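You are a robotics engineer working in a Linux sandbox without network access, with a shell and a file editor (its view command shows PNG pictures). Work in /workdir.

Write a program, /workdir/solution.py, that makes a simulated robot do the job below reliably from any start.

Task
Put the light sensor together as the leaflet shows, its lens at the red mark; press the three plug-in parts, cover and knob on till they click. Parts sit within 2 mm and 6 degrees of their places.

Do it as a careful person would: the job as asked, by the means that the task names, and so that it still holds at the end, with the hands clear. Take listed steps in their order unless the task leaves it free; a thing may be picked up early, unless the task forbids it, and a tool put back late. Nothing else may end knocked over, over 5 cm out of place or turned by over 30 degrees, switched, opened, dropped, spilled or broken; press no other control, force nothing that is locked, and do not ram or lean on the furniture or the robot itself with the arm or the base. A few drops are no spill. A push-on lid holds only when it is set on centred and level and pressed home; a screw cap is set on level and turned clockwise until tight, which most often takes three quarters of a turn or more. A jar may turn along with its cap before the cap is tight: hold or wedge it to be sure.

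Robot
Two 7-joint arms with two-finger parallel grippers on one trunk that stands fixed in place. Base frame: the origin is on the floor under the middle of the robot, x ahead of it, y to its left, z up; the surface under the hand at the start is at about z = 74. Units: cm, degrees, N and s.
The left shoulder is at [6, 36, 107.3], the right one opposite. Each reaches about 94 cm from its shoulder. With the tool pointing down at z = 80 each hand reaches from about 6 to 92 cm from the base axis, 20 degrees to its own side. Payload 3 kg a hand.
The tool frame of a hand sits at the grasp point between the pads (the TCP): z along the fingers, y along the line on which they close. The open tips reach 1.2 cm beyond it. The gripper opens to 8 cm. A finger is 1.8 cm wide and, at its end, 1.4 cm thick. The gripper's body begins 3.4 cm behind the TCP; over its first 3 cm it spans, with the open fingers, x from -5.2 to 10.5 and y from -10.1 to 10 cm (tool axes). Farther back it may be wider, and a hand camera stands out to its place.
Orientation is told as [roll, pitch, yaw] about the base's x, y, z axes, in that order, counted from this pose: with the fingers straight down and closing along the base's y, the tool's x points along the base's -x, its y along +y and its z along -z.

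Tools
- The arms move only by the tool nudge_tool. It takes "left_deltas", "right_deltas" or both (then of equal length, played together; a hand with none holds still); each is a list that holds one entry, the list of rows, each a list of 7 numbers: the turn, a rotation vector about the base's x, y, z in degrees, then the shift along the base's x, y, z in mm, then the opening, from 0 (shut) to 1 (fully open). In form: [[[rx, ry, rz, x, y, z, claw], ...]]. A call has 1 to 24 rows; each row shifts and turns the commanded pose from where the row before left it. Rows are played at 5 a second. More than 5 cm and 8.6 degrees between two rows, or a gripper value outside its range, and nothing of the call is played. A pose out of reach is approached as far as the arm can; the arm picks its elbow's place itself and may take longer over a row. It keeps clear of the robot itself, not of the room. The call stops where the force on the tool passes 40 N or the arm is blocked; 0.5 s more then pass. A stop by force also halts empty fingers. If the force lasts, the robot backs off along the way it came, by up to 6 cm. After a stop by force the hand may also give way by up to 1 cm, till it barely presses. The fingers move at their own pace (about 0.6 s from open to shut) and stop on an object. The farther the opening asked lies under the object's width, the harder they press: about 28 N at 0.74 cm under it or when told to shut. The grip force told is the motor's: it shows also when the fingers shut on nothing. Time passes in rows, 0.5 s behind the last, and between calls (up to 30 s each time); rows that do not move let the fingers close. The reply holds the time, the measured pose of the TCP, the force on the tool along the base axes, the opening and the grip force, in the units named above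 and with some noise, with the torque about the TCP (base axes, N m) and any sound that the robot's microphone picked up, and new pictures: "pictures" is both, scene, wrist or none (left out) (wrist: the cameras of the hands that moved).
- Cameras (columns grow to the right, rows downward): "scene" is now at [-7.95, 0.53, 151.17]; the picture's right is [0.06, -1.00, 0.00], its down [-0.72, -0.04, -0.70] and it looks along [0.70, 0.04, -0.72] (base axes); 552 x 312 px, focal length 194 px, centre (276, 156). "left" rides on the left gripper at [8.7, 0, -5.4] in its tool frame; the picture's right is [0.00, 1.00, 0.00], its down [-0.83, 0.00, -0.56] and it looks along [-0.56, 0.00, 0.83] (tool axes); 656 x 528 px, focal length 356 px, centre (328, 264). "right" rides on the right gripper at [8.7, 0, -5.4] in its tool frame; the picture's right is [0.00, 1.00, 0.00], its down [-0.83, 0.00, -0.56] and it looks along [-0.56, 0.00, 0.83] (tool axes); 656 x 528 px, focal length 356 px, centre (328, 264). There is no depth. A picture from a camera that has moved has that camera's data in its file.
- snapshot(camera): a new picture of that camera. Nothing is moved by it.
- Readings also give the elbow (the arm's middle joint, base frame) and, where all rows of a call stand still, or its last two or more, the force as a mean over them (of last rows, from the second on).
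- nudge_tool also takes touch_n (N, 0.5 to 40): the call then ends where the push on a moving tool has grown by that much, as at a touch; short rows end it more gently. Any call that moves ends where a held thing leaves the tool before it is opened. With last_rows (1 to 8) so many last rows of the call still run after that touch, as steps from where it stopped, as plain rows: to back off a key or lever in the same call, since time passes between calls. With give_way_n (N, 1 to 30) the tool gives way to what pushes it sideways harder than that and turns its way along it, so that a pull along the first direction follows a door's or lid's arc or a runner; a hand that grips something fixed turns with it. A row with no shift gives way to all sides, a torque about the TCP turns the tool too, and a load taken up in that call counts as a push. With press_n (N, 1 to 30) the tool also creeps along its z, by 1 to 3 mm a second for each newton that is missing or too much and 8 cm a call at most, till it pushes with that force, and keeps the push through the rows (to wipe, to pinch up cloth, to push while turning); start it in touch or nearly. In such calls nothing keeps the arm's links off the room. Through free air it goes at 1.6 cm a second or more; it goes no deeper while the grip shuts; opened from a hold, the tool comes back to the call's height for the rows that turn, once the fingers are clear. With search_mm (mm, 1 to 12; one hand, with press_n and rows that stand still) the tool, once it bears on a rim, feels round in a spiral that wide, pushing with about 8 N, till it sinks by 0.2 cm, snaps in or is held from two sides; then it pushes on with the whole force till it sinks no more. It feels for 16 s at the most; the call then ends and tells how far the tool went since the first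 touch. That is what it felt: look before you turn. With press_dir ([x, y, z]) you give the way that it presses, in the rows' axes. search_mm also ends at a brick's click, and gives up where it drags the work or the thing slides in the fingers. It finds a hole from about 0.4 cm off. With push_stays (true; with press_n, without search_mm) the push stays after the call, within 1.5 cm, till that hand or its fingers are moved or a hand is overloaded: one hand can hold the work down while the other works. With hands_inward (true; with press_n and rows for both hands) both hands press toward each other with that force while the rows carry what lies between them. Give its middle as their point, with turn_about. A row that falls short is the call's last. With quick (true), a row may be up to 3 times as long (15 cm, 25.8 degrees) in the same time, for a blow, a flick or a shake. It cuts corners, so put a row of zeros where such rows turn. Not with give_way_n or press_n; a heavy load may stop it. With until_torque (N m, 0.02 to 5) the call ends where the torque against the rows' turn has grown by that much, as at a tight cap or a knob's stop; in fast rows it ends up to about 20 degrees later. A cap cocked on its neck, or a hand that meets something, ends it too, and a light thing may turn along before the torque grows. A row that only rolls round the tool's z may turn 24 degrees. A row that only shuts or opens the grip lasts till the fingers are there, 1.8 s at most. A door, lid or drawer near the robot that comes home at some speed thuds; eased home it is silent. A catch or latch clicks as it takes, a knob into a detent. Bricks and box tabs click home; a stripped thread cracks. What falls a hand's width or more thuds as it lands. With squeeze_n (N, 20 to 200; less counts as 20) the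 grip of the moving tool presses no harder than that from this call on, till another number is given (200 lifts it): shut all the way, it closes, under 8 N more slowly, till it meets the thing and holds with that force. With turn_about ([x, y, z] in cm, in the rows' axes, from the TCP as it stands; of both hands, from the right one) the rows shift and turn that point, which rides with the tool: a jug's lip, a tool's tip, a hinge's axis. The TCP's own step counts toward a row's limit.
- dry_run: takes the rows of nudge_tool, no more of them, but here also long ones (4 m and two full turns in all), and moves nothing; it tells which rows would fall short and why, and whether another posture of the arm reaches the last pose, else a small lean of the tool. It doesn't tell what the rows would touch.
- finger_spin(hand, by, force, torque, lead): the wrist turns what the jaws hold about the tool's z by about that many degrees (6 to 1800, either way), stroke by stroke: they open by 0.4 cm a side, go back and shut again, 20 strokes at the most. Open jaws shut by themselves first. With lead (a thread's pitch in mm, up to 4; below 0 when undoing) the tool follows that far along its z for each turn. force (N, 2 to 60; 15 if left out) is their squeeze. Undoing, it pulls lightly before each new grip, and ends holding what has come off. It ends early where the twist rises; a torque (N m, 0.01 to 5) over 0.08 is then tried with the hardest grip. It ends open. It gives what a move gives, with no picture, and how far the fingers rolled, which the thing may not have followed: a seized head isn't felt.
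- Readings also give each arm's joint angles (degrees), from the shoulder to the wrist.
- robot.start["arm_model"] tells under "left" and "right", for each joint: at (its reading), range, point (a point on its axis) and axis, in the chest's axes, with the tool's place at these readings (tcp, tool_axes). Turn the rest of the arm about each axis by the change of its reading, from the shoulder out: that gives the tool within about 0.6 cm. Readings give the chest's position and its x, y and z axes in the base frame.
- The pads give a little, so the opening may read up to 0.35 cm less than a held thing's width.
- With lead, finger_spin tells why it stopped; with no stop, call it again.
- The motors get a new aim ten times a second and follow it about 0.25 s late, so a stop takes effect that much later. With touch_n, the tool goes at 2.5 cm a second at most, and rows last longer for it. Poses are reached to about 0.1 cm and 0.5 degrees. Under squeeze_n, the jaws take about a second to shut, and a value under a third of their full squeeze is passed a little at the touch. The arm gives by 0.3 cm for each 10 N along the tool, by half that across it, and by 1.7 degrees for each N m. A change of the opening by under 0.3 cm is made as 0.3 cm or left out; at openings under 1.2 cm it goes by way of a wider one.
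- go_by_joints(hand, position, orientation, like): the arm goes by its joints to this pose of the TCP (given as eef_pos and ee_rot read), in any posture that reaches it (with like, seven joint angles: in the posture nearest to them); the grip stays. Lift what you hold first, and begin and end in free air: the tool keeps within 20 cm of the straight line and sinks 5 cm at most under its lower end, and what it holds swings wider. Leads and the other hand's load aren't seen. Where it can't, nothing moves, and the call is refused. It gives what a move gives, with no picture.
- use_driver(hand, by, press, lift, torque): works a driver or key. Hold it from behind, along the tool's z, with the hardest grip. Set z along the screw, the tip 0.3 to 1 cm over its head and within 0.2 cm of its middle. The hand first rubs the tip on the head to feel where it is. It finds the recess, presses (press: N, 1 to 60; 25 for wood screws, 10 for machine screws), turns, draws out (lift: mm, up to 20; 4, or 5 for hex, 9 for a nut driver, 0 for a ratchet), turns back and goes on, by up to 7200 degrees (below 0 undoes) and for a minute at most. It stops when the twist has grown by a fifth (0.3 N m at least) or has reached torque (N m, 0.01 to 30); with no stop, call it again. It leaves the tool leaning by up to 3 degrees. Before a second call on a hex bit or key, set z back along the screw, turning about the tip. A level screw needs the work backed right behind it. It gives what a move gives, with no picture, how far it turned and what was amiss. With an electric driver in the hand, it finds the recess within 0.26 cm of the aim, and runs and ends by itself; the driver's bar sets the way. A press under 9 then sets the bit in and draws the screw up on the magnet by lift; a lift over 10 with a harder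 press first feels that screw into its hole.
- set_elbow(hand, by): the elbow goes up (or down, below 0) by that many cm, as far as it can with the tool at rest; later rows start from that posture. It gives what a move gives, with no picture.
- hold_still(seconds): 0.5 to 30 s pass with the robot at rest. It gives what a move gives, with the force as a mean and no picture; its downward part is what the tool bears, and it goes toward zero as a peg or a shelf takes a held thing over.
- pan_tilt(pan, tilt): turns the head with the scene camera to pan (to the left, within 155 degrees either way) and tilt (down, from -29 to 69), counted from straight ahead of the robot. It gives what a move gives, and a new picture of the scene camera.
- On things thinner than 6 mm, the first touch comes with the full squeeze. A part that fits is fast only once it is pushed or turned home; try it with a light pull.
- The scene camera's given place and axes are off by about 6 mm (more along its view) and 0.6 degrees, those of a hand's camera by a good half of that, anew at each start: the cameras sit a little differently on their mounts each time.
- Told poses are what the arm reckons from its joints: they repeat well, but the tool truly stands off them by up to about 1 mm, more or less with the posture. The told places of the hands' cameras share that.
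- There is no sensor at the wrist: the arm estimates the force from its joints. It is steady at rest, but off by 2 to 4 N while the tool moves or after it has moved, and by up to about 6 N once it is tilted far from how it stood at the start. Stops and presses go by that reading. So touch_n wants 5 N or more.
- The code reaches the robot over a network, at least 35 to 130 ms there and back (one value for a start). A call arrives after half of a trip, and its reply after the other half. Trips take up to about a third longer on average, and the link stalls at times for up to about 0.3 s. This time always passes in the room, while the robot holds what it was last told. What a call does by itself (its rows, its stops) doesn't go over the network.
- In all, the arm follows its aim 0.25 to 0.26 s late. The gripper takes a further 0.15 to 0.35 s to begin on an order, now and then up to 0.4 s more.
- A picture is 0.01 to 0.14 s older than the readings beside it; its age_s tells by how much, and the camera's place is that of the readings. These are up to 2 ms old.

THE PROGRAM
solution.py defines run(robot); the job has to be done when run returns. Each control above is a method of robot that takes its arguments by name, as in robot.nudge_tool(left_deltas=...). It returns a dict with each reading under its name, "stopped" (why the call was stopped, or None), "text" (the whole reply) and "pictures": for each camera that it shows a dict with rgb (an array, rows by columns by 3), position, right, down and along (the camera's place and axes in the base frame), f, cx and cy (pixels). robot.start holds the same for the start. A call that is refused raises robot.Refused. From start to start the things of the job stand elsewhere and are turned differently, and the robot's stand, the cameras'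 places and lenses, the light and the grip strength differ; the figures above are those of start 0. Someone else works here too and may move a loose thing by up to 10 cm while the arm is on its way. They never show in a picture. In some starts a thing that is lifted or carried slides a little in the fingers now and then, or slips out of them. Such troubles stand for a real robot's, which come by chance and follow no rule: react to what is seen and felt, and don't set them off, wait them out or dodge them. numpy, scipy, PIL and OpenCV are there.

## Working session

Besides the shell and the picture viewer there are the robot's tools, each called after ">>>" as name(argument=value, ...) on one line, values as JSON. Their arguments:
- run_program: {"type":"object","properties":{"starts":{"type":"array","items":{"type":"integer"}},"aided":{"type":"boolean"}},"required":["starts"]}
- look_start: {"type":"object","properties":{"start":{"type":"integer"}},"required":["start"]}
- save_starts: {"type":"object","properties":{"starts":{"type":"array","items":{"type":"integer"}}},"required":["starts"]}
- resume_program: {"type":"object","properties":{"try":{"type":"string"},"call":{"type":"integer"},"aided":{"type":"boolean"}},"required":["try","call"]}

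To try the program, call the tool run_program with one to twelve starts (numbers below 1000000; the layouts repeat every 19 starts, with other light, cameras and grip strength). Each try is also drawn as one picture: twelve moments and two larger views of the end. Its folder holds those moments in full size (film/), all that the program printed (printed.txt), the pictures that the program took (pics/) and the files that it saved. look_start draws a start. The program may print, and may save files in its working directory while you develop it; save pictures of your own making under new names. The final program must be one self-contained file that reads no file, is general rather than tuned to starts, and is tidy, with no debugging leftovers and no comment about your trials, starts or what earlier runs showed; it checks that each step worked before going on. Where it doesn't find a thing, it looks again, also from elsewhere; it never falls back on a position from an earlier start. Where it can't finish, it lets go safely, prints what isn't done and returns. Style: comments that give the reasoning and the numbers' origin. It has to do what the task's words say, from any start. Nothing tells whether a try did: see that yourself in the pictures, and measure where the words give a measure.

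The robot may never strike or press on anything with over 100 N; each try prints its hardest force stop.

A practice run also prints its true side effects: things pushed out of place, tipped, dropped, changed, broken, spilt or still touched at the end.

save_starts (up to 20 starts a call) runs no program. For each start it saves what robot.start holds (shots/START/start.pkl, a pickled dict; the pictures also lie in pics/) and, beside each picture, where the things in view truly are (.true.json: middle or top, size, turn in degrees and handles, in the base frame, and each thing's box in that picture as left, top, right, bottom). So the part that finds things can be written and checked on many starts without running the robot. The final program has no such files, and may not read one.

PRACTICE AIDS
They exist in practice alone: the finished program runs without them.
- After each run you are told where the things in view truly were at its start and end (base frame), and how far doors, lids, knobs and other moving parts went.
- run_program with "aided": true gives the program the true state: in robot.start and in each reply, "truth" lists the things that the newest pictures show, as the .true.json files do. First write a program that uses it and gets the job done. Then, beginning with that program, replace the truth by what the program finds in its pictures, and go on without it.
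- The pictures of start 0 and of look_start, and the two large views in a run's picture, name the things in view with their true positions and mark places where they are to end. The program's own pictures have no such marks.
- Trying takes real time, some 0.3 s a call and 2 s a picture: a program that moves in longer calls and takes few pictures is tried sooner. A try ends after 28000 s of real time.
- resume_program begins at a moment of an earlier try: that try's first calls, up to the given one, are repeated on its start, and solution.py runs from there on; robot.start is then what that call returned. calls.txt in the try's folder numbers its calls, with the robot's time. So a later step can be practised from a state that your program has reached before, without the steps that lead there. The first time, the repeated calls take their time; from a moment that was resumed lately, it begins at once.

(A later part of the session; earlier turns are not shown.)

View /workdir/dev/o.png

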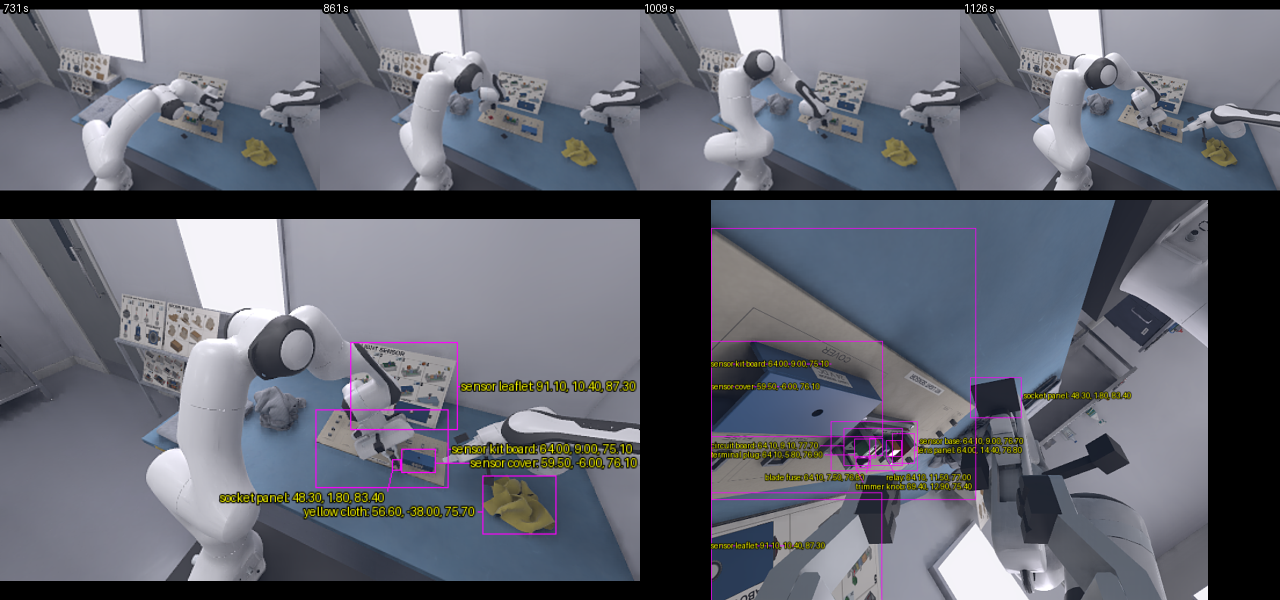

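```bash
cd /workdir; wc -l src/*.py; cat src/40_arms.py src/46_plan.py
```

```text
    14 src/00_head.py
   193 src/10_geometry.py
   104 src/20_shapes.py
    34 src/25_hand.py
    67 src/28_colour.py
   275 src/30_view.py
   226 src/32_find.py
   101 src/40_arms.py
    76 src/42_relief.py
   116 src/44_grasps.py
   214 src/46_plan.py
   115 src/50_rig.py
   188 src/55_kit.py
   175 src/60_hands.py
   397 src/70_work.py
  2295 total


# --------------------------------------------------------------------------
# The arms' geometry
# --------------------------------------------------------------------------

SPARE = 8  # degrees that a planned posture keeps from each limit, for the straight moves that follow it


class Arm:
    """Forward and inverse kinematics from robot.start["arm_model"], for many poses at once."""

    def __init__(self, start, hand):
        model = start["arm_model"][hand]
        chest = pose(start["chest position"], np.array(start["chest axes"]).T)
        self.at = np.array(model["at"])
        self.points = apply(chest, model["point"])
        self.axes = unit(np.array(model["axis"]) @ chest[:3, :3].T)
        self.crosses = np.array([np.cross(np.eye(3), axis) for axis in self.axes])
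        self.tool = chest @ pose(model["tcp"], Rotation.from_matrix(np.array(model["tool_axes"]).T).as_matrix())
        # The elbow stays a little bent. So does joint 6: where it is straight, joint 5 whirls round.
        self.low, self.high = np.array(model["range"]).T + np.array([[1], [-1]])
        self.low[3], self.low[5] = 33, 5
        # Elbow up and the wrist straight: the middle of the postures that suit a table.
        self.easy = np.array([15, 30, 0, 100, 0, 70, -45.0])
        self.leeway = np.array([90, 90, 60, 110, 130, 85, 170.0])

    def forward(self, joints):
        """The tool's poses, and a point on each joint's axis with the axis."""
        angles = np.radians(np.atleast_2d(joints) - self.at)[:, :, None, None]
        turns = np.eye(3) + np.sin(angles) * self.crosses + (1 - np.cos(angles)) * (self.crosses @ self.crosses)
        axes, shift = np.tile(np.eye(3), (len(turns), 1, 1)), np.zeros((len(turns), 3))
        points, ways = [], []
        for j in range(7):
            points.append(axes @ self.points[j] + shift)
            ways.append(axes @ self.axes[j])
            axes = axes @ turns[:, j]
            shift = points[-1] - axes @ self.points[j]
        tools = np.tile(np.eye(4), (len(turns), 1, 1))
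        tools[:, :3, :3], tools[:, :3, 3] = axes @ self.tool[:3, :3], axes @ self.tool[:3, 3] + shift
        return tools, np.stack(points, 1), np.stack(ways, 1)

    def solve(self, tools, joints, rounds=36, ease=0.25, spare=SPARE):
        """Damped least squares from the given joints; the spare joint drifts toward the easy posture."""
        joints, low, high = np.array(joints, float), self.low + spare, self.high - spare
        for step in range(rounds):
            now, points, ways = self.forward(joints)
            spin = Rotation.from_matrix(tools[:, :3, :3] @ now[:, :3, :3].transpose(0, 2, 1)).as_rotvec()
            error = np.hstack([(tools[:, :3, 3] - now[:, :3, 3]) / 30, spin])  # 30 cm count as a radian
            jacobian = np.concatenate([np.cross(ways, now[:, None, :3, 3] - points) / 30, ways], 2).transpose(0, 2, 1)
            free = np.ones_like(joints)
            drift = -ease * (step < rounds - 8) * self._strain(joints, 3)
            for _ in range(2):  # a joint that would run into its limit is left out of the second try
                held = jacobian * free[:, None]
                rest = error - (held @ drift[..., None])[..., 0]
                pull = np.linalg.solve(held @ held.transpose(0, 2, 1) + 4e-4 * np.eye(6), rest[..., None])
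                change = free * drift + (held.transpose(0, 2, 1) @ pull)[..., 0]
                free = free * ~(((joints <= low) & (change < 0)) | ((joints >= high) & (change > 0)))
            change *= np.minimum(1, 0.4 / (np.abs(change).max(1, keepdims=True) + 1e-9))
            joints = np.clip(joints + np.degrees(change), low, high)
        return joints, np.linalg.norm(error, axis=1) < 0.003

    def trace(self, joints, tools):
        """The postures that the arm goes through on following the poses with the least motion; None if a joint runs out."""
        passed, least = [joints], self.room(joints).clip(max=0)
        for tool in tools:
            (joints,), (reached,) = self.solve(tool[None], [joints], 5, 0, -90)
            if not reached or (self.room(joints) < least).any() or np.abs(joints - passed[-1]).max() > 45:
                return None
            passed.append(joints)
        return np.array(passed[1:])

    def swing(self, start, goal):
        """How far the tool turns about the vertical while the joints go evenly from one posture to another."""
        axes = self.forward(np.linspace(start, goal, 30))[0][:, :3, :3]
        return Rotation.from_matrix(axes[1:] @ axes[:-1].transpose(0, 2, 1)).as_rotvec(degrees=True)[:, 2].sum()

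    def _strain(self, joints, power):
        return ((joints - self.easy) / self.leeway) ** power

    def room(self, joints):
        return np.minimum(joints - self.low, self.high - joints)

    def postures(self, tools, now=None):
        """A few postures for each tool pose, one after the other, and their costs (infinite: out of reach)."""
        seeds = [self.easy + [0, 0, 0, 0, wrist, 0, roll] for wrist, roll in ((0, -100), (0, 100), (80, -60), (80, 90))]
        seeds = np.array(seeds + ([] if now is None else [now]))
        joints, reached = self.solve(np.repeat(tools, len(seeds), 0), np.tile(seeds, (len(tools), 1)))
        cost = self._strain(joints, 4).sum(1) + (np.maximum(0, 1 - (self.room(joints) - SPARE) / 15) ** 2).sum(1)
        if now is not None:
            cost += np.abs(joints - now).max(1) / 300
        return joints, np.where(reached, cost, np.inf)

    def balls(self, joints):
        """Balls that wrap the arm from the shoulder to the flange: centres and radii."""
        tools, points, _ = self.forward(joints)
        shoulder, elbow, wrist = points[:, 1], points[:, 3], points[:, 5]
        centres = [shoulder + t * (elbow - shoulder) for t in (0, 0.33, 0.67, 1)]
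        centres += [elbow + t * (wrist - elbow) for t in (0.25, 0.5, 0.75, 1)]
        centres += [tools[:, :3, 3] - back * tools[:, :3, 2] for back in (23, 15)]
        return np.stack(centres, 1), np.array([11, 9, 10, 11, 9, 8, 10, 10, 6.5, 6.5])


# --------------------------------------------------------------------------
# Planning: which hand takes a part how, and whether the other hand has to
# take it over before it can go into its seat
# --------------------------------------------------------------------------

# Ever tighter ways for the fingers: the gap beside the part, the margin from other things, and what that costs.
SQUEEZES = ((0.5, 0.3, 0), (0.35, 0.15, 0.15), (0.22, 0.1, 0.4), (0.15, 0.05, 0.9))
MOST_TILT = 52        # degrees; beyond this the wrist comes down on the table
PALM_MARGIN = 0.75    # the palm's points lie about twice this far apart
APPROACH = 3.5        # cm that the fingers come in along themselves; the palm begins that far back
HANDOVER_GAP, HANDOVER_COST, FAILURE_COST = 0.35, 0.6, 0.7


def other_hand(hand):
    return HANDS[1 - HANDS.index(hand)]


def side_of(hand):
    return Y if hand == "left" else -Y


def tilts(tools):
    return np.degrees(np.arccos(np.clip(-tools[..., 2, 2], -1, 1)))


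class Route(NamedTuple):
    cost: float
    hand: str                   # takes the part from where it lies, or holds it already
    grasp: np.void
    final: np.void = None       # the grasp that seats it: the same hand's, or with a meeting the other's
    meeting: np.ndarray = None  # where the part is when it changes hands


class Room:
    """The free room among some bodies: coarse over the whole table, fine about one spot."""

    def __init__(self, kit, bodies, spot=None):
        self.kit = kit
        self.coarse = Relief(bodies, kit.table, kit.tray[:3, 3], 50, 0.25)
        self.fine = None if spot is None else Relief(bodies, kit.table, spot, 11, 0.05)

    def palm_lift(self, tools):
        return self.coarse.lift(carried(tools, PALM_SKIN), PALM_MARGIN) + 0.3

    def finger_lift(self, tools, widths, gap, margin):
        return self.fine.lift(carried(tools, finger_points(widths, gap)), margin)

    def hand_lift(self, tools, opening, load=None):
        """For moves through the air, where the coarse map will do; `load` are points that ride with the tool."""
        points = [PALM_SKIN, finger_points([opening], 0, SWEEP_SKIN[::3])[0]] + ([] if load is None else [load])
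        return self.coarse.lift(carried(tools, np.vstack(points).astype(np.float32)), 2 * PALM_MARGIN)


class Planner:
    def __init__(self, kit, arms):
        self.kit, self.arms = kit, arms
        self.failures = Counter()  # for the part in work: how often each (hand, way) went wrong

    def clearance(self, hand, joints):
        """For each posture, the arm's distance from the leaflet, the table and the walls."""
        centres, radii = self.arms[hand].balls(joints)
        x, y, z = np.moveaxis(centres - self.kit.tray[:3, 3], -1, 0)
        leaflet = LEAFLET.distance(apply(inverse(self.kit.leaflet), centres.reshape(-1, 3))).reshape(x.shape)
        return (np.min([leaflet, z - 1, WALL_AHEAD - x, WALL_RIGHT + y], 0) - radii).min(1)

    def postures(self, hand, tools, now=None):
        """The best posture for each tool pose, and its cost."""
        joints, costs = self.arms[hand].postures(np.asarray(tools), now)
        costs = np.where(self.clearance(hand, joints) > 0, costs, np.inf).reshape(len(tools), -1)
        return joints.reshape(len(tools), -1, 7)[np.arange(len(tools)), costs.argmin(1)], costs.min(1)

    def with_arm(self, hand, grasps, tools):
        """The grasps that this arm reaches, with its cost added; one solution serves for each way of the tool."""
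        if len(grasps):
            _, first, which = np.unique(tools[:, :3, :3].reshape(-1, 9).round(2) + 0.0, axis=0,
                                        return_index=True, return_inverse=True)
            grasps = grasps.copy()
            joints, costs = self.postures(hand, tools[first])
            joints, reached = self.arms[hand].solve(shifted(backed(tools[first], APPROACH), 2 * Z), joints, 6, 0)
            grasps["cost"] += np.where(reached & (self.clearance(hand, joints) > 0.7), 0.3 * costs, np.inf)[which.ravel()]
            grasps["cost"] += [FAILURE_COST * self.failures[hand, way] for way in grasps["way"]]
        return grasps[np.isfinite(grasps["cost"])]

    def picks(self, name, place, grasps, bodies):
        """For each hand, those grasps by which it can take a part from its place, as deep as the things round it allow."""
        room = Room(self.kit, bodies, apply(place, SHAPES[name].middle))
        grasps = grasps[tilts(place @ grasps["tool"]) < MOST_TILT]
        best = grasps.copy()
        best["cost"], todo = np.inf, np.arange(len(grasps))
        for gap, margin, penalty in SQUEEZES:
            todo = todo[best["cost"][todo] > grasps["cost"][todo] + penalty]
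            tried = grasps[todo]
            for _ in range(2):  # backing off along a leaning tool brings other things under it
                tools = place @ tried["tool"]
                lift = room.finger_lift(tools, tried["width"], gap, margin)
                back = np.maximum(lift + 0.06, 0) / -tools[:, 2, 2]
                tried["tool"], tried["short"] = backed(tried["tool"], back), tried["short"] + back
            tried["gap"] = gap
            tried["cost"] = np.where(lift < 0.02, grip_cost(name, tried)[0] + penalty, np.inf)
            better = tried["cost"] < best["cost"][todo]
            best[todo[better]] = tried[better]
        _, first = np.unique(best["tool"][:, :3].reshape(-1, 12).round(2) + 0.0, axis=0, return_index=True)
        best = either_way_round(cheapest(best[first], 40))
        tools = place @ best["tool"]
        best["cost"] += 0.4 * (tilts(tools) / 45) ** 2
        best = best[room.palm_lift(tools) < 0]
        return {hand: self.with_arm(hand, best, place @ best["tool"]) for hand in HANDS}

    def finals(self, name, grasps, room):
        """Of the grasps, those that leave room at the seat, for each way round that the part may go in."""
        seats = np.array([self.kit.seat(name) @ pose(axes=twin) for twin in TWINS[name][::max(1, len(TWINS[name]) // 12)]])
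        grasps = grasps[tilts(seats[0] @ grasps["tool"]) < MOST_TILT]
        # The push that seats it should pass through the pads, or the part turns between them.
        lever = np.linalg.norm(grip_cost(name, grasps)[1][:, :2], axis=1)
        grasps["cost"] += 0.6 * (tilts(seats[0] @ grasps["tool"]) / 45) ** 2 + (0.3 if name in PANELS else 2) * lever ** 2
        # A panel may be let go well above its seat, since its slots guide it; the others only when all but in.
        early, rate = (1.7, 0.1) if name in PANELS else (0.3, 3)
        found = []
        for twin, seat in enumerate(seats):
            tried, tools = grasps.copy(), seat @ grasps["tool"]
            extra, palm = np.full(len(grasps), np.inf), room.palm_lift(tools)
            for gap, margin, penalty in SQUEEZES[1:]:
                short = np.maximum(palm, room.finger_lift(tools, grasps["width"], gap, margin))
                cost = np.where(short <= early, penalty + rate * (short + 0.15).clip(0), np.inf)
                better = cost < extra
                extra[better], tried["gap"][better], tried["short"][better] = cost[better], gap, short[better].clip(0)
            tried["cost"], tried["twin"] = tried["cost"] + extra, twin * len(TWINS[name]) // len(seats)
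            found.append(tried[np.isfinite(extra)])
        return np.concatenate(found)

    def seat_tools(self, name, finals):
        twins = np.array([pose(axes=twin) for twin in TWINS[name]])
        return self.kit.seat(name) @ twins[finals["twin"]] @ finals["tool"]

    def route(self, name, holds, bodies):
        """The cheapest way to the seat from `holds`: for each hand, the grasps that it can have the part by."""
        room, routes = Room(self.kit, bodies, self.kit.seat(name)[:3, 3]), []
        for hand, grasps in holds.items():
            finals = self.finals(name, cheapest(grasps, 12), room)
            finals = finals[np.argsort(finals["cost"])[:400]]
            finals = self.with_arm(hand, finals, self.seat_tools(name, finals))
            if len(finals):
                final = finals[finals["cost"].argmin()]
                routes.append(Route(final["cost"], hand, grasps[(grasps["tool"] == final["tool"]).all((1, 2))][0], final))
        if not routes or min(route.cost for route in routes) > HANDOVER_COST + 0.8:
            finals = all_grasps(name)
            finals = finals[(tilts(self.kit.seat(name) @ finals["tool"]) < 35)
                            & (np.linalg.norm(grip_cost(name, finals)[1][:, :2], axis=1) < 0.15 + np.abs(
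                                finals["clamp"][:, 1, 3]))]
            finals = self.finals(name, either_way_round(finals), room)
            for hand, grasps in holds.items():
                takes = self.with_arm(other_hand(hand), finals, self.seat_tools(name, finals))
                takes = takes[np.argsort(takes["cost"])]
                takes = takes[np.sort(np.unique(takes["tool"].reshape(-1, 16), axis=0, return_index=True)[1])]
                routes += self.handovers(hand, grasps, cheapest(takes, 10), room, min([r.cost for r in routes] + [9]))
        return min(routes, key=lambda route: route.cost, default=None)

    def handovers(self, hand, gives, takes, room, bound):
        """Routes cheaper than `bound` on which the other hand's fingers find room beside this hand's."""
        i, j = np.nonzero(gives["tool"][:, :3, 2] @ takes["tool"][:, :3, 2].T < 0.3)  # else the palms meet
        costs = gives["cost"][i] + takes["cost"][j] + HANDOVER_COST
        order, routes, meetings = np.argsort(costs), [], {}
        for chunk in np.array_split(order, len(order) // 3000 + 1):
            chunk = chunk[costs[chunk] < bound - 0.2]
            for points in (SWEEP_SKIN[:8], SWEEP_SKIN):
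                give, take = gives[i[chunk]], takes[j[chunk]]
                apart = fingers_apart(give, take, points)
                chunk, apart = chunk[apart > 0.09], apart[apart > 0.09]
            totals = costs[chunk] + 0.06 / (apart - 0.04)
            for total, k in sorted(zip(totals, chunk)):
                give, take = gives[i[k]], takes[j[k]]
                if total < bound - 0.1 and len(meetings) < 60:
                    if (give["way"], take["way"]) not in meetings:
                        meetings[give["way"], take["way"]] = self.meeting(hand, give, take, room)
                    cost, place = meetings[give["way"], take["way"]]
                    if total + cost < bound:
                        bound = total + cost
                        routes.append(Route(bound, hand, give, take, place))
        return routes

    def meeting(self, hand, give, take, room):
        """Where the part changes hands, and the cost: low over the free table before the kit, each arm on its own side."""
        tools = np.array([give["tool"], take["tool"]])
        for one, two in ((0, 1), (1, 0)):
            points = np.vstack([PALM_SKIN, finger_points([(give, take)[one]["width"]], HANDOVER_GAP)[0]])
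            if PALM.distance(apply(inverse(tools[two]) @ tools[one], points)).min() < 0.6:
                return np.inf, None
        across = unit(tools[0, :3, 2] - tools[1, :3, 2])
        aligned = Rotation.align_vectors([-side_of(hand)], [across])[0].as_matrix()
        spot = np.array([self.kit.tray[0, 3] - TRAY_HALF[0] - 5, 0, self.kit.table])
        places = np.array([pose(spot, turn(Z, yaw) @ turn(X, roll) @ turn(Y, pitch) @ aligned)
                           for yaw, roll in ((0, 0), (-30, 0), (30, 0), (0, -20), (0, 20)) for pitch in range(0, 360, 30)])
        lifts = np.maximum(*(room.hand_lift(places @ tool, 8) for tool in tools)) + 2
        places[:, 2, 3] += lifts
        places = places[np.argsort(lifts)[:24]]
        costs, balls = 0.02 * np.sort(lifts)[:24], []
        for arm, tool in zip((hand, other_hand(hand)), tools):
            joints, cost = self.postures(arm, places @ tool)
            costs += 0.3 * cost
            balls.append(self.arms[arm].balls(joints))
        (ours, radii), (theirs, _) = balls
        gaps = np.linalg.norm(ours[:, :, None] - theirs[:, None], axis=-1) - radii - radii[:, None]
        costs[gaps.min((1, 2)) < 1] = np.inf
        return costs.min(), places[costs.argmin()]


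def fingers_apart(gives, takes, points):
    """For each pair of grasps, the least distance between the two hands' fingers."""
    if not len(gives):
        return np.zeros(0)
    theirs = carried(np.linalg.inv(takes["tool"]) @ gives["tool"], finger_points(gives["width"], HANDOVER_GAP, points))
    return finger_distance(theirs, takes["width"], HANDOVER_GAP)
```

```bash
cd /workdir; cat src/50_rig.py src/60_hands.py
```

```text
# --------------------------------------------------------------------------
# The robot's controls, in terms of poses as the arms tell them
# --------------------------------------------------------------------------

class Trouble(Exception):
    """A step didn't work out; the work is taken up again from a fresh look."""


class OutOfReach(Trouble):
    """The arm has no way to a pose; it hasn't touched anything."""


FULL_OPENING, SHUT = 8.0, 0.05  # cm; empty fingers read less than SHUT
ROW_SHIFT, ROW_TURN, MOST_ROWS = 3.0, 7.0, 24  # well under the 5 cm and 8.6 degrees that a row may have
MOST_PUSH, PUSH_STEP = 32, 0.2  # N and cm; push fits need up to 30 N, and a call stops at 40
GIVE = 0.045  # cm for each N, the arm and the pads together


def difference(start, goal):
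    """The turn (degrees) and the shift (cm) from one pose to another, in the base's axes."""
    return Rotation.from_matrix(goal[:3, :3] @ start[:3, :3].T).as_rotvec(degrees=True), goal[:3, 3] - start[:3, 3]


class Rig:
    def __init__(self, robot):
        self.robot, self.now, self.clicks = robot, robot.start, 0
        self.asked = dict.fromkeys(HANDS, FULL_OPENING)

    def tool(self, hand):
        return told_tool(self.now, hand)

    def joints(self, hand):
        return np.array(self.now[hand + "_joint angles"])

    def opening(self, hand):
        return self.now[hand + "_grip_width"]

    def call(self, control, **arguments):
        """Gives why the call was stopped, or None."""
        try:
            self.now = getattr(self.robot, control)(**arguments)
        except self.robot.Refused as refusal:
            raise Trouble(f"{control} was refused: {refusal}") from None
        self.clicks += any(sound in str(self.now.get("heard")) for sound in ("snap", "click"))
        return self.now["stopped"]

    def deltas(self, hand, rows):
        return {hand + "_deltas": [[[*map(float, row), float(self.asked[hand] / FULL_OPENING)] for row in rows]]}

    def play(self, hand, rows, **options):
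        for first in range(0, len(rows), MOST_ROWS):
            if stopped := self.call("nudge_tool", **self.deltas(hand, rows[first:first + MOST_ROWS]), **options):
                return stopped

    def in_reach(self, hand, poses):
        """Whether the arm, with its elbow where it happens to be, can follow the poses."""
        poses = poses[::-(len(poses) // MOST_ROWS + 1)][::-1]
        rows = [np.r_[spin, 10 * shift] for spin, shift in map(difference, [self.tool(hand), *poses], poses)]
        return "fall short" not in self.robot.dry_run(**self.deltas(hand, rows))["text"]

    def follow(self, hand, poses, step=ROW_SHIFT, **options):
        """Straight lines through the poses, in rows of at most `step` cm."""
        rows = []
        for start, goal in zip([self.tool(hand), *poses], poses):
            spin, shift = difference(start, goal)
            count = int(max(np.linalg.norm(shift) / step, np.linalg.norm(spin) / ROW_TURN)) + 1
            rows += [np.r_[spin, 10 * shift] / count] * count
        return self.play(hand, rows, **options)

    def move(self, hand, poses, step=ROW_SHIFT, **options):
        """As `follow`, where nothing should be in the way."""
        if stopped := self.follow(hand, poses, step, **options):
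            raise Trouble(stopped)
        spin, shift = difference(self.tool(hand), poses[-1])
        if np.linalg.norm(shift) > 0.6 or np.linalg.norm(spin) > 4:
            raise Trouble(f"the {hand} hand fell short of its aim")

    def repose(self, hand, tool, joints):
        angles = Rotation.from_matrix(tool[:3, :3] @ DOWN).as_euler("xyz", degrees=True)
        self.call("go_by_joints", hand=hand, position=tool[:3, 3].tolist(), orientation=angles.tolist(), like=joints.tolist())

    def settle(self, hand, goal):
        """The joints stick, so a move ends up to 0.1 cm off; a few corrections bring that to 0.03."""
        for _ in range(6):
            spin, shift = difference(self.tool(hand), goal)
            if np.linalg.norm(shift) < 0.03 and np.linalg.norm(spin) < 0.6:
                return
            self.play(hand, [0.7 * np.r_[spin * (np.linalg.norm(spin) > 0.4), 10 * shift]])

    def probe(self, hand, shift, force, step=0.1):
        """Moves on till the push has grown by `force`, which the stop then lets off; gives the cm left to go."""
        goal = shifted(self.tool(hand), shift)
        self.follow(hand, [goal], step, touch_n=force)
        return (goal - self.tool(hand))[:3, 3] @ unit(shift)

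    def push(self, hand, way):
        """Pushes down, a few N at a time, till something clicks, and lets off; `way` cm should be free before that."""
        start, clicks, bias, aim = self.tool(hand), self.clicks, self.now[hand + "_force"][2], 0
        while self.clicks == clicks and self.now[hand + "_force"][2] - bias < MOST_PUSH and aim < way + 1.1 * MOST_PUSH * GIVE:
            aim += PUSH_STEP
            if self.play(hand, [(0, 0, 0, 0, 0, -10 * PUSH_STEP), np.zeros(6)]):
                return self.clicks > clicks  # a stop lets off by itself
        self.play(hand, [(0, 0, 0, 0, 0, 10 * (aim - (start - self.tool(hand))[2, 3]) / 3)] * 3)
        return self.clicks > clicks

    def grip(self, hand, opening):
        """The fingers begin up to 0.75 s late and take 0.6 s: four still rows and the 0.5 s behind them cover that."""
        self.asked[hand] = min(opening, FULL_OPENING)
        self.play(hand, np.zeros((4, 6)))

    def picture(self, hand):
        self.play(hand, np.zeros((2, 6)), pictures="wrist")
        return self.now


# --------------------------------------------------------------------------
# Moving about and looking
# --------------------------------------------------------------------------

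CLEARANCE = 1.2  # cm kept between a travelling hand, or its load, and all below it
LOOK_DISTANCE = 7.0  # a hand's camera looks straight at what lies this far beyond the TCP


class Hands:
    """Moves the hands by true poses. One hand works over the kit at a time; the other waits aside."""

    def __init__(self, rig, kit):
        self.rig, self.kit = rig, kit
        self.planner = Planner(kit, {hand: Arm(rig.robot.start, hand) for hand in HANDS})

    def tool(self, hand):
        return self.kit.errors[hand] @ self.rig.tool(hand)

    def told(self, hand, tool):
        return inverse(self.kit.errors[hand]) @ tool

    def look(self, hand):
        return self.kit.see(self.rig.picture(hand), hand)

    def line(self, hand, tool, step=ROW_SHIFT, **options):
        self.rig.move(hand, [self.told(hand, tool)], step, **options)

    def exactly(self, hand, tool, step=1.0):
        self.line(hand, tool, step)
        self.rig.settle(hand, self.told(hand, tool))

    def load(self, hand):
        """Points that ride with the tool; with the grasp unknown, all round it as far as the part could reach."""
        held = self.kit.held
        if not held or held.hand != hand:
            return None
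        shape = SHAPES[held.name]
        return 2 * shape.radius * SIDES if held.grasp["vague"] else apply(inverse(held.grasp["tool"]), shape.corners)

    def path(self, hand, start, goal, yaw):
        """Poses from start to goal: straight up, across just above everything, straight down.

        The tool turns by `yaw` about the vertical and the short way for the rest; the path bends
        away from the leaflet where that keeps it lower."""
        rest = difference(pose(axes=turn(Z, yaw)) @ start, goal)[0]
        shift, room, paths = goal[:3, 3] - start[:3, 3], Room(self.kit, self.kit.obstacles() + [(STRAYS, self.kit.tray)]), []
        for bulge in (0, 7, 14):
            count = int(max((np.linalg.norm(shift) + 2 * bulge) / ROW_SHIFT, (abs(yaw) + np.linalg.norm(rest)) / ROW_TURN)) + 3
            tools = np.array([pose(start[:3, 3] + t * shift - bulge * np.sin(np.pi * t) * X,
                                   turn(rest, t) @ turn(Z, t * yaw) @ start[:3, :3]) for t in np.linspace(0, 1, count)])
            lifts = room.hand_lift(tools, max(self.rig.opening(hand), self.rig.asked[hand]), self.load(hand)) + CLEARANCE
            lifts = np.minimum(np.maximum.accumulate(lifts), np.maximum.accumulate(lifts[::-1])[::-1]).clip(0)
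            tools[:, 2, 3] += lifts
            paths.append((lifts.max() + 0.25 * bulge, [self.told(hand, tool) for tool in (*tools, goal)]))
        return min(paths, key=lambda path: path[0])[1]

    def ends_in(self, hand, joints, path):
        """The posture that a path leads to; None if a joint runs out or the arm grazes something on the way."""
        passed = self.planner.arms[hand].trace(joints, path)
        if (passed is not None and self.planner.arms[hand].room(passed[-1]).min() > 0.7 * SPARE
                and self.planner.clearance(hand, passed).min() > min(0, self.planner.clearance(hand, joints)[0]) - 1):
            return passed[-1]

    def take_path(self, hand, path):
        possible = self.ends_in(hand, self.rig.joints(hand), path) is not None and self.rig.in_reach(hand, path)
        if possible:
            self.rig.move(hand, path)
        return possible

    def travel(self, hand, goal):
        """Straight there if the arm can; else by way of its resting place, where it takes up a fitting posture."""
        arm, now = self.planner.arms[hand], self.rig.joints(hand)
        (joints,), (cost,) = self.planner.postures(hand, [goal], now)
        if np.isfinite(cost):
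            if self.take_path(hand, self.path(hand, self.tool(hand), goal, arm.swing(now, joints))):
                return
            for back in self.ways_to_rest(hand, goal, joints):
                if (posture := self.ends_in(hand, joints, back)) is not None:
                    self.park(hand, posture)
                    if self.take_path(hand, back[-2::-1] + [self.told(hand, goal)]):
                        return
        raise OutOfReach(f"the {hand} arm can't reach there")

    def rest_pose(self, hand):
        """Out of the other hand's way, above the things beside the kit, and a forearm's breadth from the wall."""
        return pose(np.array([62, self.kit.tray[1, 3], self.kit.table + 22]) + 48 * side_of(hand), DOWN)

    def rests(self, hand):
        return np.linalg.norm((self.tool(hand) - self.rest_pose(hand))[:3, 3]) < 3

    def ways_to_rest(self, hand, tool, joints):
        """Paths to the resting place that end with the fingers down, some with part of the turn left undone."""
        rest = self.rest_pose(hand)
        yaw = self.planner.arms[hand].swing(joints, self.planner.postures(hand, [rest])[0][0])
        for undone in (0, 50, -50, 100, -100):
            yield self.path(hand, tool, rest @ pose(axes=turn(Z, undone)), yaw - undone)

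    def park(self, hand, posture=None):
        """Goes to the resting place and there, far from everything, by the joints into an easy or a given posture."""
        if not self.rests(hand):
            if not any(self.take_path(hand, path) for path in self.ways_to_rest(hand, self.tool(hand), self.rig.joints(hand))):
                # Going by the joints, the tool may sink 5 cm and swing its palm, 10 cm each way.
                self.rig.follow(hand, [shifted(self.rig.tool(hand), 17 * Z - 6 * X)])
        if posture is None:
            posture = self.planner.postures(hand, [self.rest_pose(hand)])[0][0]
        if np.abs(posture - self.rig.joints(hand)).max() > 10:
            self.rig.repose(hand, self.planner.arms[hand].forward(posture)[0][0], posture)

    def take_turn(self, hand):
        self.park(other_hand(hand))

    def survey(self):
        """Pictures of each half of the kit from four sides. With the hands turning about the
        vertical they also show how the cameras sit."""
        views = []
        for hand in HANDS:
            self.take_turn(hand)
            self.rig.asked[hand] = FULL_OPENING
            target = self.kit.tray[:3, 3] + 3 * X + 12 * side_of(hand)
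            outward = unit((target - self.planner.arms[hand].points[0]) * (1, 1, 0))
            for yaw in np.array([70, 0, -80, -170]) * side_of(hand)[1]:
                # A far target is reached with the fingers leaning outward.
                axes = [turn(np.cross(outward, Z), lean) @ turn(Z, yaw) @ DOWN for lean in (0, 10, 20, 30)]
                tools = np.array([pose(target - a @ apply(CAMERA, 25 * Z), a) for a in axes])
                tools[:, 2, 3] += (Room(self.kit, self.kit.obstacles()).hand_lift(tools, FULL_OPENING) + CLEARANCE).clip(0)
                costs = self.planner.postures(hand, tools)[1] + 0.3 * np.arange(4)
                with contextlib.suppress(OutOfReach):
                    self.travel(hand, tools[costs.argmin()])
                    views.append(View(self.rig.picture(hand), hand, self.kit.mounts[hand]))
        return views

    def viewpoints(self, hand, shape, place, count):
        """Tool poses from which the camera sees most of a body, from directions well apart."""
        middle, distance = apply(place, shape.middle), LOOK_DISTANCE + max(0, shape.radius - 3)
        tools = backed(np.array([pose(middle, turn(Z, yaw) @ turn(Y, lean) @ DOWN)
                                 for yaw in range(0, 360, 30) for lean in (-25, -10, 5, 20)]), distance)
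        lifts = (Room(self.kit, self.kit.obstacles()).hand_lift(tools, FULL_OPENING) + CLEARANCE).clip(0)
        tools[:, 2, 3] += lifts
        joints, costs = self.planner.postures(hand, tools, self.rig.joints(hand))
        costs = 0.15 * costs + 0.08 * lifts + np.where(lifts > 7, np.inf, 0)
        points, normals, areas, _ = shape.surface(shape.radius / 4)
        points, normals, eyes = apply(place, points + 0.02 * normals), normals @ place[:3, :3].T, (tools @ CAMERA)[:, :3, 3]
        shows = np.array([(unit(eye - points) * normals).sum(1).clip(0) ** 0.5 * areas for eye in eyes])
        for body, where in self.kit.bodies()[1:]:
            local = apply(inverse(where), points)
            shows *= [~body.hides(local, eye) for eye in apply(inverse(where), eyes)]
        shows, sights, fresh, chosen = shows / (shows.sum(1).max() + 1e-9), unit(eyes - middle), np.ones(len(points)), []
        for _ in range(count):
            apart = np.min([np.linalg.norm(sights - sights[k], axis=1) for k in chosen] + [np.ones(len(tools))], 0)
            worth = (shows @ fresh + 0.3) * apart - costs - np.where(apart < 0.3, np.inf, 0)
            if np.isfinite(worth.max()):
                chosen.append(worth.argmax())
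                fresh = fresh * np.where(shows[chosen[-1]] > 0, 0.6, 1)
        chosen.sort(key=lambda k: joints[k, 6])
        if chosen and abs(joints[chosen[-1], 6] - self.rig.joints(hand)[6]) < abs(joints[chosen[0], 6] - self.rig.joints(hand)[6]):
            chosen.reverse()
        return tools[chosen]

    def close_ups(self, shape, place, count):
        """By the hand that is over the kit already, unless the body lies well on the other one's side."""
        hand = max(HANDS, key=lambda hand: place[:3, 3] @ side_of(hand) + 12 * (not self.rests(hand)))
        self.take_turn(hand)
        self.rig.asked[hand], views = FULL_OPENING, []
        for tool in self.viewpoints(hand, shape, place, count):
            with contextlib.suppress(OutOfReach):
                self.travel(hand, tool)
                views.append(self.look(hand))
        if not views:
            raise Trouble("no close view is within reach")
        if self.kit.has_shifted(views):
            self.kit.calibrated = False
            raise Trouble("the kit board has been moved")
        return views
```

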